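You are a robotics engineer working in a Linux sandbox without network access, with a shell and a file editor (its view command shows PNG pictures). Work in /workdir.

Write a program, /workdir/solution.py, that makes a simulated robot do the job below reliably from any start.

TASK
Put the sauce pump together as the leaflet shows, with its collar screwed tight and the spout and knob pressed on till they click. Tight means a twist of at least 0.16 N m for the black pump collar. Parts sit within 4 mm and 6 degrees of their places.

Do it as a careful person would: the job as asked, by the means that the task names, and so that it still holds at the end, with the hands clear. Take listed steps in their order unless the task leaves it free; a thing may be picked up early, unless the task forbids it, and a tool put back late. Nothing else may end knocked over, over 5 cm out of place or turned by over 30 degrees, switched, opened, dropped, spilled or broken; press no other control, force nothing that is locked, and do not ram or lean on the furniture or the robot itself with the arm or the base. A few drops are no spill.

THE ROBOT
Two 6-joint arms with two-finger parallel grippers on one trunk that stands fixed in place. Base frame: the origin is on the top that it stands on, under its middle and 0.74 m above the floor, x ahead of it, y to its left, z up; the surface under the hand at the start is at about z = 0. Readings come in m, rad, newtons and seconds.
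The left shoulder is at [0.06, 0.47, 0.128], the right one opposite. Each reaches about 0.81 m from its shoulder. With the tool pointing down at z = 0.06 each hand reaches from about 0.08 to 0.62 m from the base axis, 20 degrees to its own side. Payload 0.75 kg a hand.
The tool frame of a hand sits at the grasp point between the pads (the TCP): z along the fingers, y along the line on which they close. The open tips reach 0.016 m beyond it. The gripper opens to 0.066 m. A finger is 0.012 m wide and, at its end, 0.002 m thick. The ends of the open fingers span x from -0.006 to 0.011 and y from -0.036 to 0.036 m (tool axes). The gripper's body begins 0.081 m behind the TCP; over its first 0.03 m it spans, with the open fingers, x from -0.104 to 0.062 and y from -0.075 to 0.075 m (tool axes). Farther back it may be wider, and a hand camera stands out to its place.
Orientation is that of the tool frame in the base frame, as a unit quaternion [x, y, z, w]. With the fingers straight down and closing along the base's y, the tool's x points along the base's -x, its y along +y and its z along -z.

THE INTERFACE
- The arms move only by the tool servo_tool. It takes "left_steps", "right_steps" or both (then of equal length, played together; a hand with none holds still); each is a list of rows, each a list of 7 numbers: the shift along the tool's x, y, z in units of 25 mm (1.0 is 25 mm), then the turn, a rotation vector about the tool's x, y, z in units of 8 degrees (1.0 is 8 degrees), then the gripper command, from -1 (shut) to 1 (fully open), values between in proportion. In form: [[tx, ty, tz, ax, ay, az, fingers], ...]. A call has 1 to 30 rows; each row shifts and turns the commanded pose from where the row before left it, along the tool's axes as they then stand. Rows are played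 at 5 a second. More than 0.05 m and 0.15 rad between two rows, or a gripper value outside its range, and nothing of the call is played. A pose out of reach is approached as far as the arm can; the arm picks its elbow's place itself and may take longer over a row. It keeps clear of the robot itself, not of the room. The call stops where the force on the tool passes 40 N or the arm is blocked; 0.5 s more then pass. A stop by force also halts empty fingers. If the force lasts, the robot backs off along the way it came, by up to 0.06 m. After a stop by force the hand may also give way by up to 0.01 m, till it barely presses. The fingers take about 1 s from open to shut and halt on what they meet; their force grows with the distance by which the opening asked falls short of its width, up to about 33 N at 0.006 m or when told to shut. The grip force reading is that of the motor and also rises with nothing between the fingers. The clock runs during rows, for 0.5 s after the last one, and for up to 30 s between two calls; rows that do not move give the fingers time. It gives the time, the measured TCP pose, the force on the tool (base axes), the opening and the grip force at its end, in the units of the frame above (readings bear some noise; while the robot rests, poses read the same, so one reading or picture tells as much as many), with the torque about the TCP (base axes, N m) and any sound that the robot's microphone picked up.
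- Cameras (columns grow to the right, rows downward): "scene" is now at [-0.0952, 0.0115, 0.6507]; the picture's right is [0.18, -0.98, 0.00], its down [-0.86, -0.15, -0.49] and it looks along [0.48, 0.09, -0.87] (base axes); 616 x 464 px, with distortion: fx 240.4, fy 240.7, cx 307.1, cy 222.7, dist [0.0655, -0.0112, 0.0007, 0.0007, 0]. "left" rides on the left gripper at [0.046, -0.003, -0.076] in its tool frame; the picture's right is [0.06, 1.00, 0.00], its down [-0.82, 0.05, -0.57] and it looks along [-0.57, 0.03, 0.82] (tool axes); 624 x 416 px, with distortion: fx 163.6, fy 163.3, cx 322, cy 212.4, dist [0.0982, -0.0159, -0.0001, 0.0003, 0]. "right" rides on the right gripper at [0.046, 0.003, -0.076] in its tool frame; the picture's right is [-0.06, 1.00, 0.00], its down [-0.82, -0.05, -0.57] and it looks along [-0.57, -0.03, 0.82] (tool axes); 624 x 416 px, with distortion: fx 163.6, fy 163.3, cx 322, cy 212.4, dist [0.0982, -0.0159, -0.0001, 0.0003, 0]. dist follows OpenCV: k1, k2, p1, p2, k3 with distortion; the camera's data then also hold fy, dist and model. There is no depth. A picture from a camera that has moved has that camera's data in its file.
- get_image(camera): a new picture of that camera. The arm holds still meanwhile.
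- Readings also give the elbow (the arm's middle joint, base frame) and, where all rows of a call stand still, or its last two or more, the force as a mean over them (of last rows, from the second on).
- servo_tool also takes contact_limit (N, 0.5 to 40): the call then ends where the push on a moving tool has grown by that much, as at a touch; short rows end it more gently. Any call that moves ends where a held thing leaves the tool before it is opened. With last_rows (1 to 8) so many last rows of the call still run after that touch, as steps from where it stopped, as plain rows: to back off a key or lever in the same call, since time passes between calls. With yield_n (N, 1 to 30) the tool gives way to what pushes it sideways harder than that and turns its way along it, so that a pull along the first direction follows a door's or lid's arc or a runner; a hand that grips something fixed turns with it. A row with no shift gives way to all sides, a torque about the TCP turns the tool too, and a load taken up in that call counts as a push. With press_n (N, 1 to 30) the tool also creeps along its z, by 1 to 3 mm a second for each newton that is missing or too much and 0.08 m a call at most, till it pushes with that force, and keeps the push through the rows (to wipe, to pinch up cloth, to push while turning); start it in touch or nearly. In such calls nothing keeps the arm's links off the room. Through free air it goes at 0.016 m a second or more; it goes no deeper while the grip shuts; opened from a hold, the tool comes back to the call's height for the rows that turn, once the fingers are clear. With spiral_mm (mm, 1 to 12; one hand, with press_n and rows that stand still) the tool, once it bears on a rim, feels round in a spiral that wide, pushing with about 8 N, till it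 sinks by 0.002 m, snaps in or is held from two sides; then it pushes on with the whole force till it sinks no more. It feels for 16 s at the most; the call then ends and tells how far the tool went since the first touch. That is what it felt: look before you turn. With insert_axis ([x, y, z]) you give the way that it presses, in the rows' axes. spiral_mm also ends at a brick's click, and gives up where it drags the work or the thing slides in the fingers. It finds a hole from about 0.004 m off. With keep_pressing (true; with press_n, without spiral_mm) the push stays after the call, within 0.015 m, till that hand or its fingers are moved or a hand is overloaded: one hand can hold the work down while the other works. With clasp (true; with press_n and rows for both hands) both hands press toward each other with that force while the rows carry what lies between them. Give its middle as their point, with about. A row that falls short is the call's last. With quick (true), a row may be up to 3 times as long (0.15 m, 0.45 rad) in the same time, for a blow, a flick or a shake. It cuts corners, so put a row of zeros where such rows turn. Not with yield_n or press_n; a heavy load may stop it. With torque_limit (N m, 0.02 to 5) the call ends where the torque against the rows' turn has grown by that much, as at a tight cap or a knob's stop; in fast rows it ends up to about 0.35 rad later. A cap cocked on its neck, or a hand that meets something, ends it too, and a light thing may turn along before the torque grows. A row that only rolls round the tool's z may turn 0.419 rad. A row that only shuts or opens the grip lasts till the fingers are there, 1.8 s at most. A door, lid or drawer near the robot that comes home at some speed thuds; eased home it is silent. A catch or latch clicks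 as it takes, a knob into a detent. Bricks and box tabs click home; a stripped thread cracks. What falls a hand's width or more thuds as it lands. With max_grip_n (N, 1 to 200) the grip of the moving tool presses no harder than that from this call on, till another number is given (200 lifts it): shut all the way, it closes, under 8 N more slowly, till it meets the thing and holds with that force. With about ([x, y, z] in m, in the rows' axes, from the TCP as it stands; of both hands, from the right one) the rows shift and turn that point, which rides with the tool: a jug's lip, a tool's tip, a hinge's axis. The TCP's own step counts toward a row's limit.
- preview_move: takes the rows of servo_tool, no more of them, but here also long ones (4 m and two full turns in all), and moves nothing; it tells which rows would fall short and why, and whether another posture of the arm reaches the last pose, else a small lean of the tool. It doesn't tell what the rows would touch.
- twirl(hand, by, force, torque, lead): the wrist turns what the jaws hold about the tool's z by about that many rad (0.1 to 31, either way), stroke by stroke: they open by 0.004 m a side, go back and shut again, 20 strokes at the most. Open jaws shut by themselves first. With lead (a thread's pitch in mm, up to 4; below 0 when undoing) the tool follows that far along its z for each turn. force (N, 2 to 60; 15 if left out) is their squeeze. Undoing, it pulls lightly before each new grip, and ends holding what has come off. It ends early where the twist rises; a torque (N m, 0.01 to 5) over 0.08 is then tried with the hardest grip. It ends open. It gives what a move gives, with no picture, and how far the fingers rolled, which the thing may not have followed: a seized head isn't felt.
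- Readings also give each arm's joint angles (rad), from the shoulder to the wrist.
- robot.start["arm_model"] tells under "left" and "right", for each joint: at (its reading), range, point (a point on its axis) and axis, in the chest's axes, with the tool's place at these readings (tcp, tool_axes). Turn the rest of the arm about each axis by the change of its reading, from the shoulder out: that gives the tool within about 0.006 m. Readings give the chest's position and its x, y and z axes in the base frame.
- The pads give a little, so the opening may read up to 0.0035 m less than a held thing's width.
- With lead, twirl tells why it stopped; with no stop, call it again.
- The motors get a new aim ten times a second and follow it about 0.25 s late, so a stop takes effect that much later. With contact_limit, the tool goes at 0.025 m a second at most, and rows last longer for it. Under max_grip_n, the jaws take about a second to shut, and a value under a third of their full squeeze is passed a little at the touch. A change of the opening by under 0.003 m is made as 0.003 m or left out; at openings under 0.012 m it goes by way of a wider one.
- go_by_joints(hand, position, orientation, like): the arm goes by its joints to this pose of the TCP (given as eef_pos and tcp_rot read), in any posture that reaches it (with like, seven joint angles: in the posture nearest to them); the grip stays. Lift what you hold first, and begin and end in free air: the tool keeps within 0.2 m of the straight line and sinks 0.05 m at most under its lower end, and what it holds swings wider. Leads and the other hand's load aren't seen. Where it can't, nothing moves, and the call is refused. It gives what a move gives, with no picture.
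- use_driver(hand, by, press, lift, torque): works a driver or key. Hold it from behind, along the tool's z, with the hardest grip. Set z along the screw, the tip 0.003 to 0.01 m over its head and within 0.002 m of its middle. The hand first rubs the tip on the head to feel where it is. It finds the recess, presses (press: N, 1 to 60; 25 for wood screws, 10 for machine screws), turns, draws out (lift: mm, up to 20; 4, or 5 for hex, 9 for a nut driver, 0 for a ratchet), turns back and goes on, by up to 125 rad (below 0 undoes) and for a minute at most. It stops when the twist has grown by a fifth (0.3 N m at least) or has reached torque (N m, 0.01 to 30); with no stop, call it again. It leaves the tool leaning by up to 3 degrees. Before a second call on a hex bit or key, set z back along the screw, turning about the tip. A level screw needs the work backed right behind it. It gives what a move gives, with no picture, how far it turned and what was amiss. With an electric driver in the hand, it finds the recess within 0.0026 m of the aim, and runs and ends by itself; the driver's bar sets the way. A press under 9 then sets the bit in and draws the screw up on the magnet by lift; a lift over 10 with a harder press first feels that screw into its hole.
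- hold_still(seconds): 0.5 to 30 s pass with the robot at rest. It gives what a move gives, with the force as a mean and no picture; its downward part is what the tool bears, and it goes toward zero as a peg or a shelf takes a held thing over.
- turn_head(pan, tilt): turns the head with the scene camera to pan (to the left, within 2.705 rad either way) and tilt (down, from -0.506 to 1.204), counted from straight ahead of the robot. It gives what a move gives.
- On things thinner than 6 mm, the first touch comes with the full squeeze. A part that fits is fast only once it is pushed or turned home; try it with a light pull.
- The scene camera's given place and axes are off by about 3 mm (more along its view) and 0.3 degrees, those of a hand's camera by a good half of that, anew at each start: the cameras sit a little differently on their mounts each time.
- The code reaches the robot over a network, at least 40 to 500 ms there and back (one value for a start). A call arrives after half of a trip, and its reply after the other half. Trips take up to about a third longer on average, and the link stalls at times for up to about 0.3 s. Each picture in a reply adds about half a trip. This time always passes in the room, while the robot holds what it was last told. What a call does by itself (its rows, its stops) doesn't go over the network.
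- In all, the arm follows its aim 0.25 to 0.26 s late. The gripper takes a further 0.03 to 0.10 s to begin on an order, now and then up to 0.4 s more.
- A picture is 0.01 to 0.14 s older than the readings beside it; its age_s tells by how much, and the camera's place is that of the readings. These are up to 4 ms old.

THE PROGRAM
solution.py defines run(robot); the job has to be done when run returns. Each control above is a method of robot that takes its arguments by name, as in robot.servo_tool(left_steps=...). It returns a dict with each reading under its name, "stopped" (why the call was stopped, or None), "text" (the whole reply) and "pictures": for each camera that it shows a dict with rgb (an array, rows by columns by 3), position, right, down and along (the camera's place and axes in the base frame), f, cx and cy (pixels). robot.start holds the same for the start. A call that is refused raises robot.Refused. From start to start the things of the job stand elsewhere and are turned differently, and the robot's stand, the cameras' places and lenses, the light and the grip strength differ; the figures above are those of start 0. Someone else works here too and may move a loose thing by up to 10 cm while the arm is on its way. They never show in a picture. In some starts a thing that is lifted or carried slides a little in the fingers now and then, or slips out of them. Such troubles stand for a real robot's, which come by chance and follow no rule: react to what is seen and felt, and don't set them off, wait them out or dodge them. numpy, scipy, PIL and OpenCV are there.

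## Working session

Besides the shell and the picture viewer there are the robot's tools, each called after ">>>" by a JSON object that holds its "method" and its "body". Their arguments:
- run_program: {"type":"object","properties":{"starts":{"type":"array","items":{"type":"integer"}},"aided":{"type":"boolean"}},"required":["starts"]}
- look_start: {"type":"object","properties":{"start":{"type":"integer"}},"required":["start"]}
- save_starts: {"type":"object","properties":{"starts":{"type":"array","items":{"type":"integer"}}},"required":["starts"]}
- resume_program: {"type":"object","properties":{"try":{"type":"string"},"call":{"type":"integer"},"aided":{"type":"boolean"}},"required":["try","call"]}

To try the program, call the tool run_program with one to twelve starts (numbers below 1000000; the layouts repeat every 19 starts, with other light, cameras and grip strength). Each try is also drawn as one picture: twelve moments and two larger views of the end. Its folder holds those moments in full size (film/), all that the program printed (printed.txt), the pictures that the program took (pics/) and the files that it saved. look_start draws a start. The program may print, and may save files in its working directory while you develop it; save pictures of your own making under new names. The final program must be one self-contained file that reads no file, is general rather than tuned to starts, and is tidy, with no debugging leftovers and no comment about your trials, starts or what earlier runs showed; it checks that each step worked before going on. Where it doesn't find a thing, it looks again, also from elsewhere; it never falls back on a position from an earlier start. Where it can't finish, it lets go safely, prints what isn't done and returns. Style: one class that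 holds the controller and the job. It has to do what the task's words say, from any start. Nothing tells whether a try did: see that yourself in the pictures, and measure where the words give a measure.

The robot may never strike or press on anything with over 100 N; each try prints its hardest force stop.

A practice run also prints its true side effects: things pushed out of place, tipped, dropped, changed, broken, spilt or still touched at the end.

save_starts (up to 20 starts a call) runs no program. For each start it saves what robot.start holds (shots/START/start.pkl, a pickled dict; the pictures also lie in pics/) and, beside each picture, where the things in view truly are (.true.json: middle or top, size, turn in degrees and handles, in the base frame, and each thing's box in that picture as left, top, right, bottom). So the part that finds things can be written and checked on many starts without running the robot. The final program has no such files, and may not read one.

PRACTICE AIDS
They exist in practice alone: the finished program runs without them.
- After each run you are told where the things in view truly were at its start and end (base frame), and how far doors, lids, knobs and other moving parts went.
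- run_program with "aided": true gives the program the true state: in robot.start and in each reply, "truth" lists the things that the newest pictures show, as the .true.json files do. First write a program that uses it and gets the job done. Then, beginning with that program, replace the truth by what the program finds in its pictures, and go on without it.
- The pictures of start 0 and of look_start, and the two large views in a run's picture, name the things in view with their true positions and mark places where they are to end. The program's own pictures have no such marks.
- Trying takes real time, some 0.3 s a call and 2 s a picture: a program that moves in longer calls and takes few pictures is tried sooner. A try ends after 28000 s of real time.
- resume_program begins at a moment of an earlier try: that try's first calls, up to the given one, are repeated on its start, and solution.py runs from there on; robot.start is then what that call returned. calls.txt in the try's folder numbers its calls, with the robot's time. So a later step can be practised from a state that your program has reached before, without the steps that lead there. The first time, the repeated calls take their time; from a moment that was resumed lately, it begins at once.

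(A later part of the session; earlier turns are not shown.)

```bash
cd /workdir && wc -l src/*.py dev/*.py dev/*.sh && cat src/a_base.py src/b_shapes.py src/c_job.py
```

```text
   156 src/a_base.py
   318 src/b_shapes.py
    65 src/c_job.py
   162 src/d_filter.py
   272 src/e_vision.py
   187 src/f_motion.py
   148 src/g_plan.py
   297 src/h_steps.py
    20 dev/c1.py
    53 dev/c2.py
    27 dev/c3.py
    26 dev/c4.py
    29 dev/c5.py
  1605 dev/core.py
    62 dev/dbg.py
    15 dev/e1.py
    42 dev/e2.py
    26 dev/e3.py
    20 dev/e4.py
     6 dev/ed.py
    39 dev/kin.py
    21 dev/lf.py
    42 dev/lib0.py
    19 dev/lk.py
    29 dev/mo.py
    15 dev/mo2.py
     7 dev/ol.py
     8 dev/ov.py
    10 dev/p1.py
    18 dev/s1.py
    13 dev/s2.py
     9 dev/sheet.py
    44 dev/sl.py
    62 dev/smoke.py
    16 dev/t1.py
    15 dev/t2.py
    20 dev/t3.py
    29 dev/t4.py
    10 dev/t5.py
    34 dev/t6.py
    18 dev/t7.py
     8 dev/tab.py
    26 dev/tools.py
    11 dev/tr.py
    18 dev/u1.py
    27 dev/u2.py
     8 dev/vd.py
   191 dev/vis.py
    20 dev/x1.py
     6 dev/x2.py
     8 dev/x3.py
     6 dev/build.sh
     2 dev/sum.sh
  4345 total
"""Assemble the sauce pump: body into the well, then lid, plunger, collar, spout and knob.

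The parts are found by fitting edge models to the pictures. One Kalman filter holds the places of
the parts and the errors of the arms and cameras, so that every picture also calibrates the arms.
Lengths are in metres, but the tables of shapes are in millimetres. Poses are 4 x 4 matrices.
"""
from types import SimpleNamespace as Bag

import cv2
import numpy as np
from scipy.spatial.transform import Rotation

MM = 0.001
DEG = np.pi / 180
UP = np.array([0.0, 0.0, 1.0])

# ---------------------------------------------------------------------------------------- poses


def frame(place=(0, 0, 0), axes=None):
    pose = np.eye(4)
    pose[:3, 3] = place
    if axes is not None:
        pose[:3, :3] = axes
    return pose


def turn(axis, angle):
    """Rotation matrix about the x (0), y (1) or z (2) axis."""
    matrix = np.eye(3)
    a, b = (axis + 1) % 3, (axis + 2) % 3
    matrix[a, a] = matrix[b, b] = np.cos(angle)
    matrix[b, a] = np.sin(angle)
    matrix[a, b] = -matrix[b, a]
    return matrix


def twist(six):
    return frame(six[:3], cv2.Rodrigues(np.array(six[3:], float))[0])


def untwist(pose):
    return np.r_[pose[:3, 3], Rotation.from_matrix(pose[:3, :3]).as_rotvec()]


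def inverse(pose):
    return frame(-pose[:3, 3] @ pose[:3, :3], pose[:3, :3].T)


def mapped(pose, points):
    return points @ pose[:3, :3].T + pose[:3, 3]


def shifted(pose, by):
    return frame(pose[:3, 3] + by, pose[:3, :3])


def between(a, b, share):
    step = untwist(inverse(a) @ b)
    return a @ twist(step * share)


def adjoint(pose):
    """Maps a small motion in the pose's own axes to one about the base frame's origin."""
    axes = pose[:3, :3]
    return np.block([[axes, np.cross(pose[:3, 3], axes.T).T], [np.zeros((3, 3)), axes]])


def yaw_of(pose):
    return np.arctan2(pose[1, 0] - pose[0, 1], pose[0, 0] + pose[1, 1])


def lean_of(pose):
    return np.arccos(np.clip(pose[2, 2], -1, 1))


def wrapped(angle):
    return (angle + np.pi) % (2 * np.pi) - np.pi


def pointing(heading, tilt):
    """Tool axes: fingers down but tilted toward the heading, the camera looking that way too."""
    return turn(2, heading) @ turn(1, np.pi - tilt)


def spread(shift, angle):
    """Standard deviations of a pose, from millimetres and degrees (one value or three of each)."""
    return np.r_[np.broadcast_to(shift, 3) * MM, np.broadcast_to(angle, 3) * DEG]


# ----------------------------------------------------------------------------------------- arms

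SIDE = {"left": 1, "right": -1}
OTHER = {"left": "right", "right": "left"}
SHOULDER = {hand: np.array([0.06, 0.47 * side, 0.128]) for hand, side in SIDE.items()}
UPPER_ARM, FOREARM, HAND = np.array([0.06, 0.0, 0.3]), 0.3, 0.2
LOWEST = np.array([-2.2, -1.6, 0.42, -2.6, 0.25, -2.98])
HIGHEST = np.array([2.2, 1.15, 2.95, 2.6, 2.12, 2.98])
FULL_OPENING = 0.066


def chain(hand, joints):
    """The tool's pose, a point on each joint's axis, and these axes."""
    side, shoulder = SIDE[hand], SHOULDER[hand]
    waist = turn(2, -side * joints[0])
    elbow = shoulder + waist @ turn(1, joints[1]) @ UPPER_ARM
    forearm = waist @ turn(1, joints[1] + joints[2] - np.pi / 2)
    wrist = elbow + FOREARM * forearm[:, 0]
    rolled = forearm @ turn(0, -side * joints[3])
    axes = rolled @ turn(1, joints[4] + np.pi / 2) @ turn(2, -side * joints[5])
    return (frame(wrist + HAND * axes[:, 2], axes),
            np.array([shoulder, shoulder, elbow, wrist, wrist, wrist]),
            np.array([-side * UP, waist[:, 1], waist[:, 1], -side * forearm[:, 0], rolled[:, 1],
                      -side * axes[:, 2]]))


def solve(hand, pose, slack=0.0):
    """Joint angles for a tool pose (elbow up, wrist bent down), or None where it is out of range."""
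    side, upper = SIDE[hand], np.linalg.norm(UPPER_ARM)
    wrist = pose[:3, 3] - HAND * pose[:3, 2] - SHOULDER[hand]
    span = np.linalg.norm(wrist)
    if not 0.05 < span < upper + FOREARM:
        return None
    heading, crank = np.arctan2(wrist[1], wrist[0]), np.arctan2(UPPER_ARM[0], UPPER_ARM[2])
    shoulder = (np.arccos(wrist[2] / span) - crank
                - np.arccos((upper ** 2 + span ** 2 - FOREARM ** 2) / (2 * upper * span)))
    elbow = crank + np.arccos((span ** 2 - upper ** 2 - FOREARM ** 2) / (2 * upper * FOREARM))
    rest = ((turn(2, heading) @ turn(1, shoulder + elbow - np.pi / 2)).T
            @ pose[:3, :3] @ turn(1, -np.pi / 2))
    joints = np.array([-side * heading, shoulder, elbow, -side * np.arctan2(rest[1, 0], -rest[2, 0]),
                       np.arccos(np.clip(rest[0, 0], -1, 1)), -side * np.arctan2(rest[0, 1], rest[0, 2])])
    give = slack * np.array([1, 1, 3, 3, 2, 1])
    return joints if np.all(joints > LOWEST - give) and np.all(joints < HIGHEST + give) else None


def weight_torques(hand, joints, load):
    """The torque that gravity puts on each joint, with a load (kg) in the fingers."""
    tool, points, axes = chain(hand, joints)
    shoulder, elbow, wrist = points[1:4]
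    masses = np.array([0.8, 0.32, 0.41, 0.12, 0.6 + load])
    centres = np.array([shoulder + 0.7 * (elbow - shoulder), elbow + 0.35 * (wrist - elbow),
                        elbow + 0.8 * (wrist - elbow), wrist + 0.05 * tool[:3, 2],
                        wrist + (0.069 + 0.22 * load) / masses[4] * tool[:3, 2]])
    arms = centres[None] - points[:, None]
    moments = arms[..., 0] * axes[:, 1:2] - arms[..., 1] * axes[:, :1]
    return 9.81 * (moments * np.triu(np.ones((6, 5)), -1)) @ masses


def servo_offset(hand, joints, load, ways):
    """How far each motor's aim must lie from its joint, against sag and friction, moving these ways."""
    torques = weight_torques(hand, joints, load)
    sag = torques * [0, 0.0028, 0.0023, 0.011, 0.006, 0]
    friction = np.abs(torques) * [0, 0.0014, 0.001, 0, 0, 0] + [0.0007, 0.004, 0.004, 0.0028, 0.0038, 0.0018]
    return ways * friction - sag


# --------------------------------------------------------------------------------------- shapes

BARREL_X, RISER_X = -31, 31


def outline(half_x, half_y, z, cut=3):
    return [line for side in (-1, 1) for line in (
        ((cut - half_x, side * half_y, z), (half_x - cut, side * half_y, z)),
        ((side * half_x, cut - half_y, z), (side * half_x, half_y - cut, z)))]


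def corners(half_x, half_y, low, high):
    return [((x, y, low), (x, y, high)) for x in (-half_x, half_x) for y in (-half_y, half_y)]


def circle(radius, z, count, x=0):
    return [(x + radius * np.cos(a), radius * np.sin(a), z) for a in np.arange(count) * 2 * np.pi / count]


def sheet(x, rise):
    """A point of the leaflet's face, which leans back."""
    return x, -92 + 153.5 * rise, 2 + 262 * rise


def box(low, high):
    """A convex solid as rows of (outward normal, offset)."""
    return np.c_[np.r_[np.eye(3), -np.eye(3)], np.r_[high, np.negative(low)]]


def edge_points(model, eye, count):
    """Points on a model's edges as seen from eye (in its frame), count for each stretch of edge,
    and the step from each point to the next."""
    ends = list(model.lines)
    for a, b, radius in model.tubes:
        along = (b - a) / np.linalg.norm(b - a)
        out = eye - a - along * ((eye - a) @ along) + 1e-9
        near = min(radius / np.linalg.norm(out), 0.999)
        out /= np.linalg.norm(out)
        across = np.cross(along, out) * np.sqrt(1 - near ** 2)
        ends += [np.array([a, b]) + radius * (near * out + side * across) for side in (-1, 1)]
    ends = np.reshape(ends, (-1, 2, 3))
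    steps = np.repeat((ends[:, 1] - ends[:, 0]) / count, count, axis=0)
    points = np.repeat(ends[:, 0], count, axis=0) + steps * np.tile(np.arange(count) + 0.5, len(ends))[:, None]
    angles = (np.arange(4 * count) + 0.5) * np.pi / (2 * count)
    round_ = np.c_[np.cos(angles), np.sin(angles), 0 * angles]
    return (np.vstack([points] + [(x, 0, z) + radius * round_ for x, z, radius in model.rings]),
            np.vstack([steps] + [np.cross(UP, round_) * radius * np.pi / (2 * count) for *_, radius in model.rings]))


def blocked(model, points, eye, skin=0.0004):
    """Whether the model's solids stand between each point and the eye (all in its frame)."""
    ray = eye - points + 1e-10
    hidden = np.zeros(len(points), bool)

    def radius_at(share, x):
        return np.hypot(points[:, 0] + share * ray[:, 0] - x, points[:, 1] + share * ray[:, 1])

    def through_solid(enter, leave):
        hit = enter < leave
        for x, radius in model.holes:
            hit &= np.maximum(radius_at(enter, x), radius_at(leave, x)) > radius + skin
        return hit

    for block in model.blocks:
        rate = ray @ block[:, :3].T
        share = (block[:, 3] - skin - points @ block[:, :3].T) / rate
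        hidden |= through_solid(np.where(rate < 0, share, 0).max(1), np.where(rate > 0, share, 1).min(1))
    for x, low, high, radius in model.drums:
        caps = (np.array([[low + skin], [high - skin]]) - points[:, 2]) / ray[:, 2]
        enter, leave = caps.min(0).clip(0), np.minimum(caps.max(0), 1)
        nearest = -((points[:, 0] - x) * ray[:, 0] + points[:, 1] * ray[:, 1]) / (ray[:, :2] ** 2).sum(1)
        hidden |= through_solid(enter, leave) & (radius_at(nearest.clip(enter, leave), x) < radius - skin)
    return hidden


def clearance(model, points):
    """A lower bound on each point's distance from the model's solids (points in its frame)."""
    gaps = [(points @ block[:, :3].T - block[:, 3]).max(1) for block in model.blocks]
    gaps += [np.maximum(np.hypot(points[:, 0] - x, points[:, 1]) - radius,
                        np.maximum(low - points[:, 2], points[:, 2] - high))
             for x, low, high, radius in model.drums]
    return np.min(gaps, axis=0)


def skin_points(model):
    """Points all over a model's surface, to test its clearance from other things."""
    points = [edge_points(model, eye, 7)[0] for eye in np.eye(3)[:2]]
    points += [circle(radius, z, 8, x) for x, low, high, radius in model.drums for z in (low, high)]
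    points += [[(x, y, z) for x in (block[0, 3], -block[3, 3]) for y in (block[1, 3], -block[4, 3])
                for z in (block[2, 3], -block[5, 3])] for block in model.blocks]
    points = np.vstack(points)
    return points[np.unique(np.round(points / 0.008), axis=0, return_index=True)[1]]


def shape(lines=(), rings=(), posts=(), tubes=(), blocks=(), drums=(), holes=(), spots=(), period=360,
          vivid=False, blur=0.25):
    """A model for the cameras and for keeping clear.

    Edges: lines, rings (x, z, radius), and the outlines of tubes (end, end, radius) and posts.
    Solids: blocks, drums and posts (x, bottom, top, radius), pierced by holes (x, radius).
    Spots: (colour, 1 or -1 for present or absent, points); a vivid thing is known by them.
    The shape repeats after period degrees, and its edges are true to blur millimetres.
    """
    tubes = [*tubes, *(((x, 0, low), (x, 0, high), radius) for x, low, high, radius in posts)]
    model = Bag(lines=np.reshape(lines, (-1, 2, 3)) * MM, rings=np.reshape(rings, (-1, 3)) * MM,
                tubes=[(np.array(a) * MM, np.array(b) * MM, radius * MM) for a, b, radius in tubes],
                blocks=[block * [1, 1, 1, MM] for block in blocks],
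                drums=np.reshape([*drums, *posts], (-1, 4)) * MM, holes=np.reshape(holes, (-1, 2)) * MM,
                spots=[(colour, sign, np.array(points) * MM) for colour, sign, points in spots],
                period=period * DEG, vivid=vivid, blur=blur * MM)
    model.skin = skin_points(model)
    model.radius = np.linalg.norm(model.skin[:, :2], axis=1).max()
    return model


SHAPES = {
    "well": shape(
        lines=outline(72.6, 50, 95, 5) + outline(74.2, 51.4, 0, 5) + corners(73.2, 50.7, 12, 88),
        blocks=[box((71.9, -50.7, 0), (73.2, 50.7, 95)), box((-73.2, -50.7, 0), (-71.9, 50.7, 95)),
                box((-73.2, 49.4, 0), (73.2, 50.7, 95)), box((-73.2, -50.7, 0), (73.2, -49.4, 95)),
                box((-73.2, -50.7, 0), (73.2, 50.7, 5))],
        spots=[("red", 1, [(x, y, z) for x in (-36, 0, 36) for y in (-53, 53) for z in (41, 66)]),
               ("blue", -1, [(x, y, 20) for x in (-40, 40) for y in (-20, 20)])],
        period=180, blur=0.4),
    "body": shape(
        lines=outline(52, 18, 11.5) + outline(52, 18, 0),
        rings=[(BARREL_X, 114, 10.9), (BARREL_X, 113.5, 14.6), (RISER_X, 113, 5.3)],
        posts=[(BARREL_X, 12, 102, 14.8), (RISER_X, 12, 102, 7.1), (RISER_X, 102, 113, 5.3)],
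        blocks=[box((-52, -18, 0), (52, 18, 12))], drums=[(BARREL_X, 102, 113.5, 14.6)],
        spots=[("dark", 1, circle(4, 114, 4, BARREL_X))]),
    "lid": shape(
        lines=outline(78, 55.5, 10.3),
        rings=[(BARREL_X, 24, 21.5), (BARREL_X, 24, 15.5), (BARREL_X, 10.3, 21.5), (RISER_X, 10.3, 8.4)],
        blocks=[box((-78, -55.5, 8), (78, 55.5, 10.3))], drums=[(BARREL_X, 8, 24, 21.5)],
        holes=[(BARREL_X, 15.5), (RISER_X, 8.4)],
        spots=[("plain", 1, [(x, y, 10.5) for x in (-62, 5, 58) for y in (-38, 38)] + [(58, 0, 10.5)])]),
    "plunger": shape(
        rings=[(0, 61.5, 11.2), (0, 76.8, 11.2), (0, 144, 3.2)],
        posts=[(0, 61.5, 76.8, 11.2), (0, 77, 134, 5.5), (0, 134, 144, 3.2)], drums=[(0, 0, 61.5, 9.5)],
        spots=[("plain", 1, [(0, 0, 145)])], period=0),
    "collar": shape(
        rings=[(0, 0, 20.3), (0, 19.5, 20.3)], posts=[(0, 0, 19.5, 20.3)], holes=[(0, 6.5)],
        spots=[("dark", 1, circle(14, 20, 6)), ("dark", -1, circle(33, 8, 8)), ("red", -1, circle(8, 20, 3)),
               ("blue", -1, circle(8, 20, 3))],
        period=0, vivid=True),
    "spout": shape(
        rings=[(0, 29.9, 7.5), (0, 27.7, 9.5), (0, 0, 9.5)], posts=[(0, 0, 27.7, 9.45)],
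        tubes=[((10, 0, 22.4), (62, 0, 22.4), 4.8), ((71.5, 0, 17.3), (80.5, 0, 3.6), 4.8)],
        blocks=[box((9, -3.4, 19), (67, 3.4, 25.8)),
                np.r_[box((66, -3.4, 1), (84, 3.4, 24)), [(0.835, 0, 0.55, 72.6), (-0.835, 0, -0.55, -65.8)]]],
        drums=[(0, 27, 29.9, 7.5)]),
    "knob": shape(
        rings=[(0, 15.2, 19.2), (0, 26.2, 19.2)], posts=[(0, 15.2, 26.2, 19.2), (0, 0, 15.2, 10.5)],
        spots=[("red", 1, circle(13, 28, 6)), ("red", -1, circle(33, 15, 8))], period=0, vivid=True),
    "holder": shape(
        lines=outline(60, 35, 33.4) + outline(60, 35, 0) + corners(60, 35, 2, 31),
        blocks=[box((-60, -35, 0), (60, 35, 33.6)), box((50, -8, 33), (58, 8, 52))],
        spots=[("blue", 1, [(x, y, 34) for x in (-50, -10, 45) for y in (-26, 26)])], vivid=True, blur=0.4),
    "leaflet": shape(
        lines=[(sheet(x, rise), sheet(x + 103, rise)) for x in (-208, -104, 0, 104) for rise in (0, 1)]
        + [(sheet(x, rise), sheet(x, rise + 0.33)) for x in (-210, 210) for rise in (0, 0.33, 0.67)],
        blocks=[np.r_[box((-210, -96, 0), (210, 96, 264)), [[0, -0.863, 0.505, 80]]]],
        spots=[("bright", 1, [sheet(x, rise) for x in (-195, -100, 0, 100, 195) for rise in (0.06, 0.3, 0.6, 0.96)])],
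        vivid=True, blur=2),
    "stand": shape(
        blocks=[box((-220, y - 55, 0), (-20, y + 55, 45)) for y in (-470, 470)]
        + [box((-40, y - 100, 0), (160, y + 100, 15)) for y in (-470, 470)]
        + [box((-5, y - 65, 0), (125, y + 65, 90)) for y in (-470, 470)],
        drums=[(0, 0, 45, 53), (0, 45, 100, 38)] + [(2 - 0.26 * z, z, z + 110, 31) for z in (100, 200, 300, 400)]),
}

# The +y finger with the jaws shut, in the tool frame: its blade and its knuckle as convex hulls,
# and the edges of it that the hand's camera sees against the table.
FINGER_HULLS = [
    np.array([(7, 0, 16.5), (-3, 0, 16.5), (7, 2, 16.5), (-19, 6.8, -58), (18.5, 5.6, -38),
              (18, 24, -42), (-19, 24, -58)]) * MM,
    np.array([(x, y, z) for y in (6.3, 24.5) for x, z in
              ((18.5, -39), (25, -44), (28, -49), (28, -56), (19, -78), (-15, -60), (-15, -85))]) * MM]
FINGER_EDGES = np.array([((7, 0.36, 16.5), (-3, 0.36, 16.5)), ((-3.5, 0.94, 14), (-14, 2.05, -35)),
                         ((8.23, 2.6, 15), (12.94, 11, -7))])
SHAPES.update(dict.fromkeys(SIDE, shape(
    lines=[(line + [0, FULL_OPENING / 2 / MM, 0]) * [1, side, 1] for line in FINGER_EDGES for side in (-1, 1)])))
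# Balls (x, y, z, radius) that enclose a finger, and the rest of the hand.
FINGER_BALLS = np.array([(x, y, z, radius) for z, y, radius, xs in (
    (15, 1.2, 1.5, (-3, 2, 7)), (8, 2.5, 2.5, (-3, 2, 7)), (0, 4, 3.5, (-4, 2, 8)), (-10, 6.5, 5, (-4, 8)),
    (-22, 9.5, 7, (-5, 9)), (-36, 13, 9, (-6, 11)), (-52, 16, 11, (-8, 5, 18)), (-70, 16, 12, (-8, 12)))
    for x in xs]) * MM
HAND_BALLS = np.array([(x, y, -97, 18) for x in (-18, 18) for y in (-60, -30, 0, 30, 60)]
                      + [(48, 0, -80, 15), (-50, 0, -112, 24), (-80, 0, -106, 27), (0, 0, -135, 38),
                         (0, 0, -175, 40)]) * MM


def hand_balls(tool, opening):
    """Balls that enclose the fingers and the hand."""
    finger = FINGER_BALLS + [0, opening / 2, 0, 0]
    balls = np.vstack([finger, finger * [1, -1, 1, 1], HAND_BALLS])
    return np.c_[mapped(tool, balls[:, :3]), balls[:, 3]]


def arm_balls(hand, joints):
    """Balls that enclose the arm above the hand."""
    shoulder, elbow, wrist = chain(hand, joints)[1][1:4]
    links = np.vstack([np.linspace(wrist, elbow, 8), np.linspace(elbow, shoulder, 7)[1:5]])
    return np.c_[links, [0.045, 0.045, 0.04, 0.03, 0.03, 0.035, 0.045, 0.05] + [0.05] * 4]


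# ------------------------------------------------------------------------------------- pictures


def picture(camera, data):
    """A picture with what the edge and colour tests need, and the camera's pose as it is read."""
    rgb = data["rgb"].astype(np.float32)
    left, _, right = np.linalg.svd(np.c_[data["right"], data["down"], data["along"]])
    return Bag(eye=camera + " eye", balls=np.zeros((0, 4)), rgb=rgb, tones=16 * np.sqrt(rgb + 6), read=frame(data["position"], left @ right),
               focal=(float(data["f"]), float(data.get("fy", data["f"]))), centre=(float(data["cx"]), float(data["cy"])),
               lens=[float(k) for k in data.get("dist", np.zeros(5))], mask=np.zeros(rgb.shape[:2], np.uint8), maps={})


def pixels(view, points):
    """Where points in the camera's frame show in the picture."""
    flat = points[..., :2] / np.maximum(points[..., 2:], 0.002)
    x, y = flat[..., 0], flat[..., 1]
    square = np.minimum(x * x + y * y, 5.3)
    k1, k2, p1, p2 = view.lens[:4]
    scale = 1 + square * (k1 + k2 * square) + 2 * (p1 * y + p2 * x).clip(-0.01, 0.01)
    return np.stack([(x * scale + p2 * square) * view.focal[0] + view.centre[0],
                     (y * scale + p1 * square) * view.focal[1] + view.centre[1]], -1)


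def sample(image, places, blend=cv2.INTER_LINEAR, outside=0.0):
    """The image's values at an array of pixel places."""
    count = places.size // 2
    grid = np.zeros((count // 1024 * 1024 + 1024, 2), np.float32)
    grid[:count] = places.reshape(-1, 2).clip(-9999, 9999)
    values = cv2.remap(image, grid.reshape(-1, 1024, 2), None, blend, borderValue=(outside,) * 4)
    return values.reshape(len(grid), -1)[:count].reshape(places.shape[:-1] + image.shape[2:])


def finger_mask(view, mount, opening):
    """Marks the pixels that a hand's own fingers and body cover."""
    mask = np.zeros_like(view.mask)
    share = np.linspace(0, 1, 20)[:, None]
    for side in (-1, 1):
        for hull in FINGER_HULLS:
            points = mapped(inverse(mount), (hull + [0, opening / 2, 0]) * [1, side, 1])
            rim = cv2.convexHull((points[:, :2] / np.maximum(points[:, 2:], 0.004)).astype(np.float32))
            rim = (rim * (1 - share) + np.roll(rim, -1, axis=0) * share).reshape(-1, 2)
            cv2.fillPoly(mask, [pixels(view, np.c_[rim, np.ones(len(rim))]).round().astype(np.int32)], 1)
    mask[int(view.centre[1] + 1.1 * view.focal[1]):] = 1
    return cv2.dilate(mask, np.ones((5, 5), np.uint8))


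def colour_map(view, colour):
    """From -1 (surely not) to 1 (surely) for each pixel."""
    if colour not in view.maps:
        red, green, blue = np.moveaxis(cv2.GaussianBlur(view.rgb, (0, 0), 0.7), 2, 0)
        value = np.maximum(np.maximum(red, green), blue)
        usual = np.percentile(value[view.mask == 0], 65)
        if colour == "plain":
            level = 2 - cv2.morphologyEx(np.sqrt(value), cv2.MORPH_GRADIENT, np.ones((3, 3))) * 2.5
            level = np.minimum(level, (value / usual - 0.5) * 8)
        else:
            level = {"red": ((red - green) / (red + 15) - 0.31) * 10, "blue": ((blue - red) / (blue + 15) - 0.27) * 8,
                     "dark": (0.53 - value / usual) * 9, "bright": (blue / usual - 0.85) * 6}[colour]
        view.maps[colour] = (level.clip(-1, 1) * (view.mask == 0)).astype(np.float32)
    return view.maps[colour]


def edge_field(view, blur):
    """Blurred edge strength as a vector of twice the edge's angle: clutter cancels out in it."""
    if blur not in view.maps:
        tones = cv2.GaussianBlur(view.tones, (0, 0), 0.6)
        dx, dy = (cv2.Sobel(tones, cv2.CV_32F, *order, scale=0.125) for order in ((1, 0), (0, 1)))
        field = np.dstack([(dx * dx - dy * dy).mean(2), (2 * dx * dy).mean(2)])
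        field *= ((view.mask == 0) / (np.linalg.norm(field, axis=2) + 9))[..., None]
        view.maps[blur] = cv2.GaussianBlur(field, (0, 0), blur)
    return view.maps[blur]


def edge_match(view, blur, places, normals):
    field = sample(edge_field(view, blur), places)
    x, y = normals[..., 0], normals[..., 1]
    return field[..., 0] * (x * x - y * y) + field[..., 1] * 2 * x * y


def edge_peaks(view, places, normals, reach):
    """Offsets and weights of the best edges that cross each normal, within reach pixels."""
    offsets = np.arange(-np.ceil(reach) - 1, np.ceil(reach) + 1.1, 0.5)
    line = places[:, None] + offsets[:, None] * normals[:, None]
    aside = 1.2 * normals[:, None, ::-1] * [1, -1]
    tones = sum(sample(view.tones, line + k * aside, cv2.INTER_CUBIC) for k in (-1, 0, 1)) / 3
    slope = np.sqrt(((tones[:, 2:] - tones[:, :-2]) ** 2).mean(2))
    covered = sample(view.mask, line[:, 1:-1], cv2.INTER_NEAREST, 1) > 0
    before, here, after = slope[:, :-2], slope[:, 1:-1], slope[:, 2:]
    peak = (here > before) & (here >= after) & ~covered[:, :-2] & ~covered[:, 2:]
    where = offsets[2:-2] + peak * 0.25 * (before - after) / np.minimum(before - 2 * here + after, -1e-6)
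    weights = peak * here ** 2 / (here ** 2 + 9) * np.sqrt(here / (here + 25))
    best = np.argsort(-weights, axis=1)[:, :6]
    return np.take_along_axis(where, best, 1), np.take_along_axis(weights, best, 1)


def nearest_edges(peaks, offsets, width):
    """The offset of the edge near each expected offset, and how sure it is (0 to 1)."""
    where, weights = peaks
    pull = weights * np.exp(-0.5 * ((where - offsets[:, None]) / width) ** 2)
    total = pull.sum(1)
    return (pull * where).sum(1) / (total + 1e-9), total / (total + 0.08)


def distinct(keys, scores, apart, count):
    """The indices of the best scores whose keys lie this far apart."""
    order, chosen = np.argsort(-scores), []
    while len(order) and len(chosen) < count:
        chosen.append(order[0])
        order = order[np.linalg.norm(keys[order] - keys[order[0]], axis=1) > apart]
    return chosen


# ------------------------------------------------------------------------------------------ job

PAD = np.array([2, 0, 10]) * MM
FINGER_ROOM = 0.021


def part(mass, grip, width, tilt, base, seat, gates, lift=30, veer=np.zeros_like):
    """A part, in millimetres and degrees, but kilograms for its mass.

    It is taken at grip, where it is this wide, best with the tool at this tilt; veer gives the cost of the
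    tool's heading. It is clear of its first place when raised by lift. It belongs at seat in the frame
    of base, and gates are the heights above the seat at which it enters or passes over something.
    """
    return Bag(mass=mass, grip=np.array(grip) * MM, width=width * MM, opening=width * MM + FINGER_ROOM, tilt=tilt * DEG,
               base=base, seat=frame(np.array(seat) * MM), gates=np.array(gates) * MM, lift=lift * MM, veer=veer)


def crosswise(heading):
    """Taken crosswise, a long part does not swing, and the camera sees past it."""
    return np.cos(heading) ** 2 + 0.5 * min(np.cos(heading), 0) ** 2


def lengthwise(heading):
    """The fingers must shut beside the spout's tube, or they turn it."""
    return 3 * np.tan(heading) ** 4


PARTS = {
    "body": part(0.1, (BARREL_X, 0, 95), 29.6, 15, "well", (0, 0, 12), (85, 16), veer=crosswise),
    "lid": part(0.1, (BARREL_X, 0, 19.5), 43, 15, "body", (0, 0, 76), (39, 30, 7), veer=crosswise),
    "plunger": part(0.03, (0, 0, 122), 11, 25, "body", (BARREL_X, 0, 14), (100,), lift=45),
    "collar": part(0.02, (0, 0, 12), 40, 20, "body", (BARREL_X, 0, 108), (50, 33, 6)),
    "spout": part(0.03, (0, 0, 15), 18, 20, "body", (RISER_X, 0, 102), (11,), veer=lengthwise),
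    "knob": part(0.02, (0, 0, 21), 39, 25, "plunger", (0, 0, 133), (11,)),
}
SNAPPING = ("spout", "knob")
STEPS = ("survey", "body", "lid", "plunger", "collar", "tightening", "spout", "knob")
THINGS = ("well", "holder", "leaflet", *PARTS)
SOUGHT = ("well", "holder", "knob", "collar", "lid", "body", "leaflet", "plunger", "spout")
STOWED = {"plunger": frame((-0.030, 0, 0.006)), "spout": frame((0.020, 0, 0.034), turn(1, -DEG))}
RESTS = {}
EYES = {camera: camera + " eye" for camera in (*SIDE, "scene")}

# What is unknown of an arm: its stand, its joints' offsets, their flex under load, and the rest (wobble).
ARM_ERRORS = np.r_[spread(3.5, 0.4), np.array([1.2, 1.2, 1.5, 2.8, 2.8, 2.5]) * DEG,
                   0, 0.005, 0.01, 0.03, 0.03, 0, spread(0.5, 0.15)]
SLIDE = spread((3, 0.5, 4), (3, 8, 6))
SWINGS = np.array([0, 17, -17, 34, -34, 51, -51]) * DEG
NUDGE = spread((8, 8, 0), (0, 0, 6))
PLAY = {"well": spread((0.7, 0.7, 0), (0, 0, 0.4)), "body": spread((0.7, 0.7, 0.2), 0.4)}
MISFIT = spread((2, 2, 4), (3, 3, 9))
STANDOFF, HOVER = 0.055, 0.02
HEADINGS, TILTS = np.arange(0, 360, 15) * DEG, np.arange(0, 61, 7.5) * DEG
AWKWARD = 1.0
THREAD_LENGTH, THREAD_LEAD, STROKE_STEP = 0.008, 0.0025 / (2 * np.pi), 3 * DEG
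TIGHT = 0.4
WORKTOP = (0.15, 0.0, 0.56)
# Where a hand looks round from (x, y to its own side, z, heading and tilt in degrees).
LOOKOUTS = [(0.2, 0.25, 0.3, -20, 0), (0.28, 0.16, 0.29, -100, 15), (0.3, 0.1, 0.28, -50, -5)]
GAZES = [(0.0, 1.02), (0.0, 0.75), (1.2, 1.1), (-1.2, 1.1), (2.6, 1.1), (-2.6, 1.1)]
# How well a thing must match a picture: to be missed, to be learnt from, to be found, and to be sought no more.
AMISS, SURE, FOUND, CERTAIN = 0.44, 0.5, 0.54, 0.7
ATTEMPTS = 7
```

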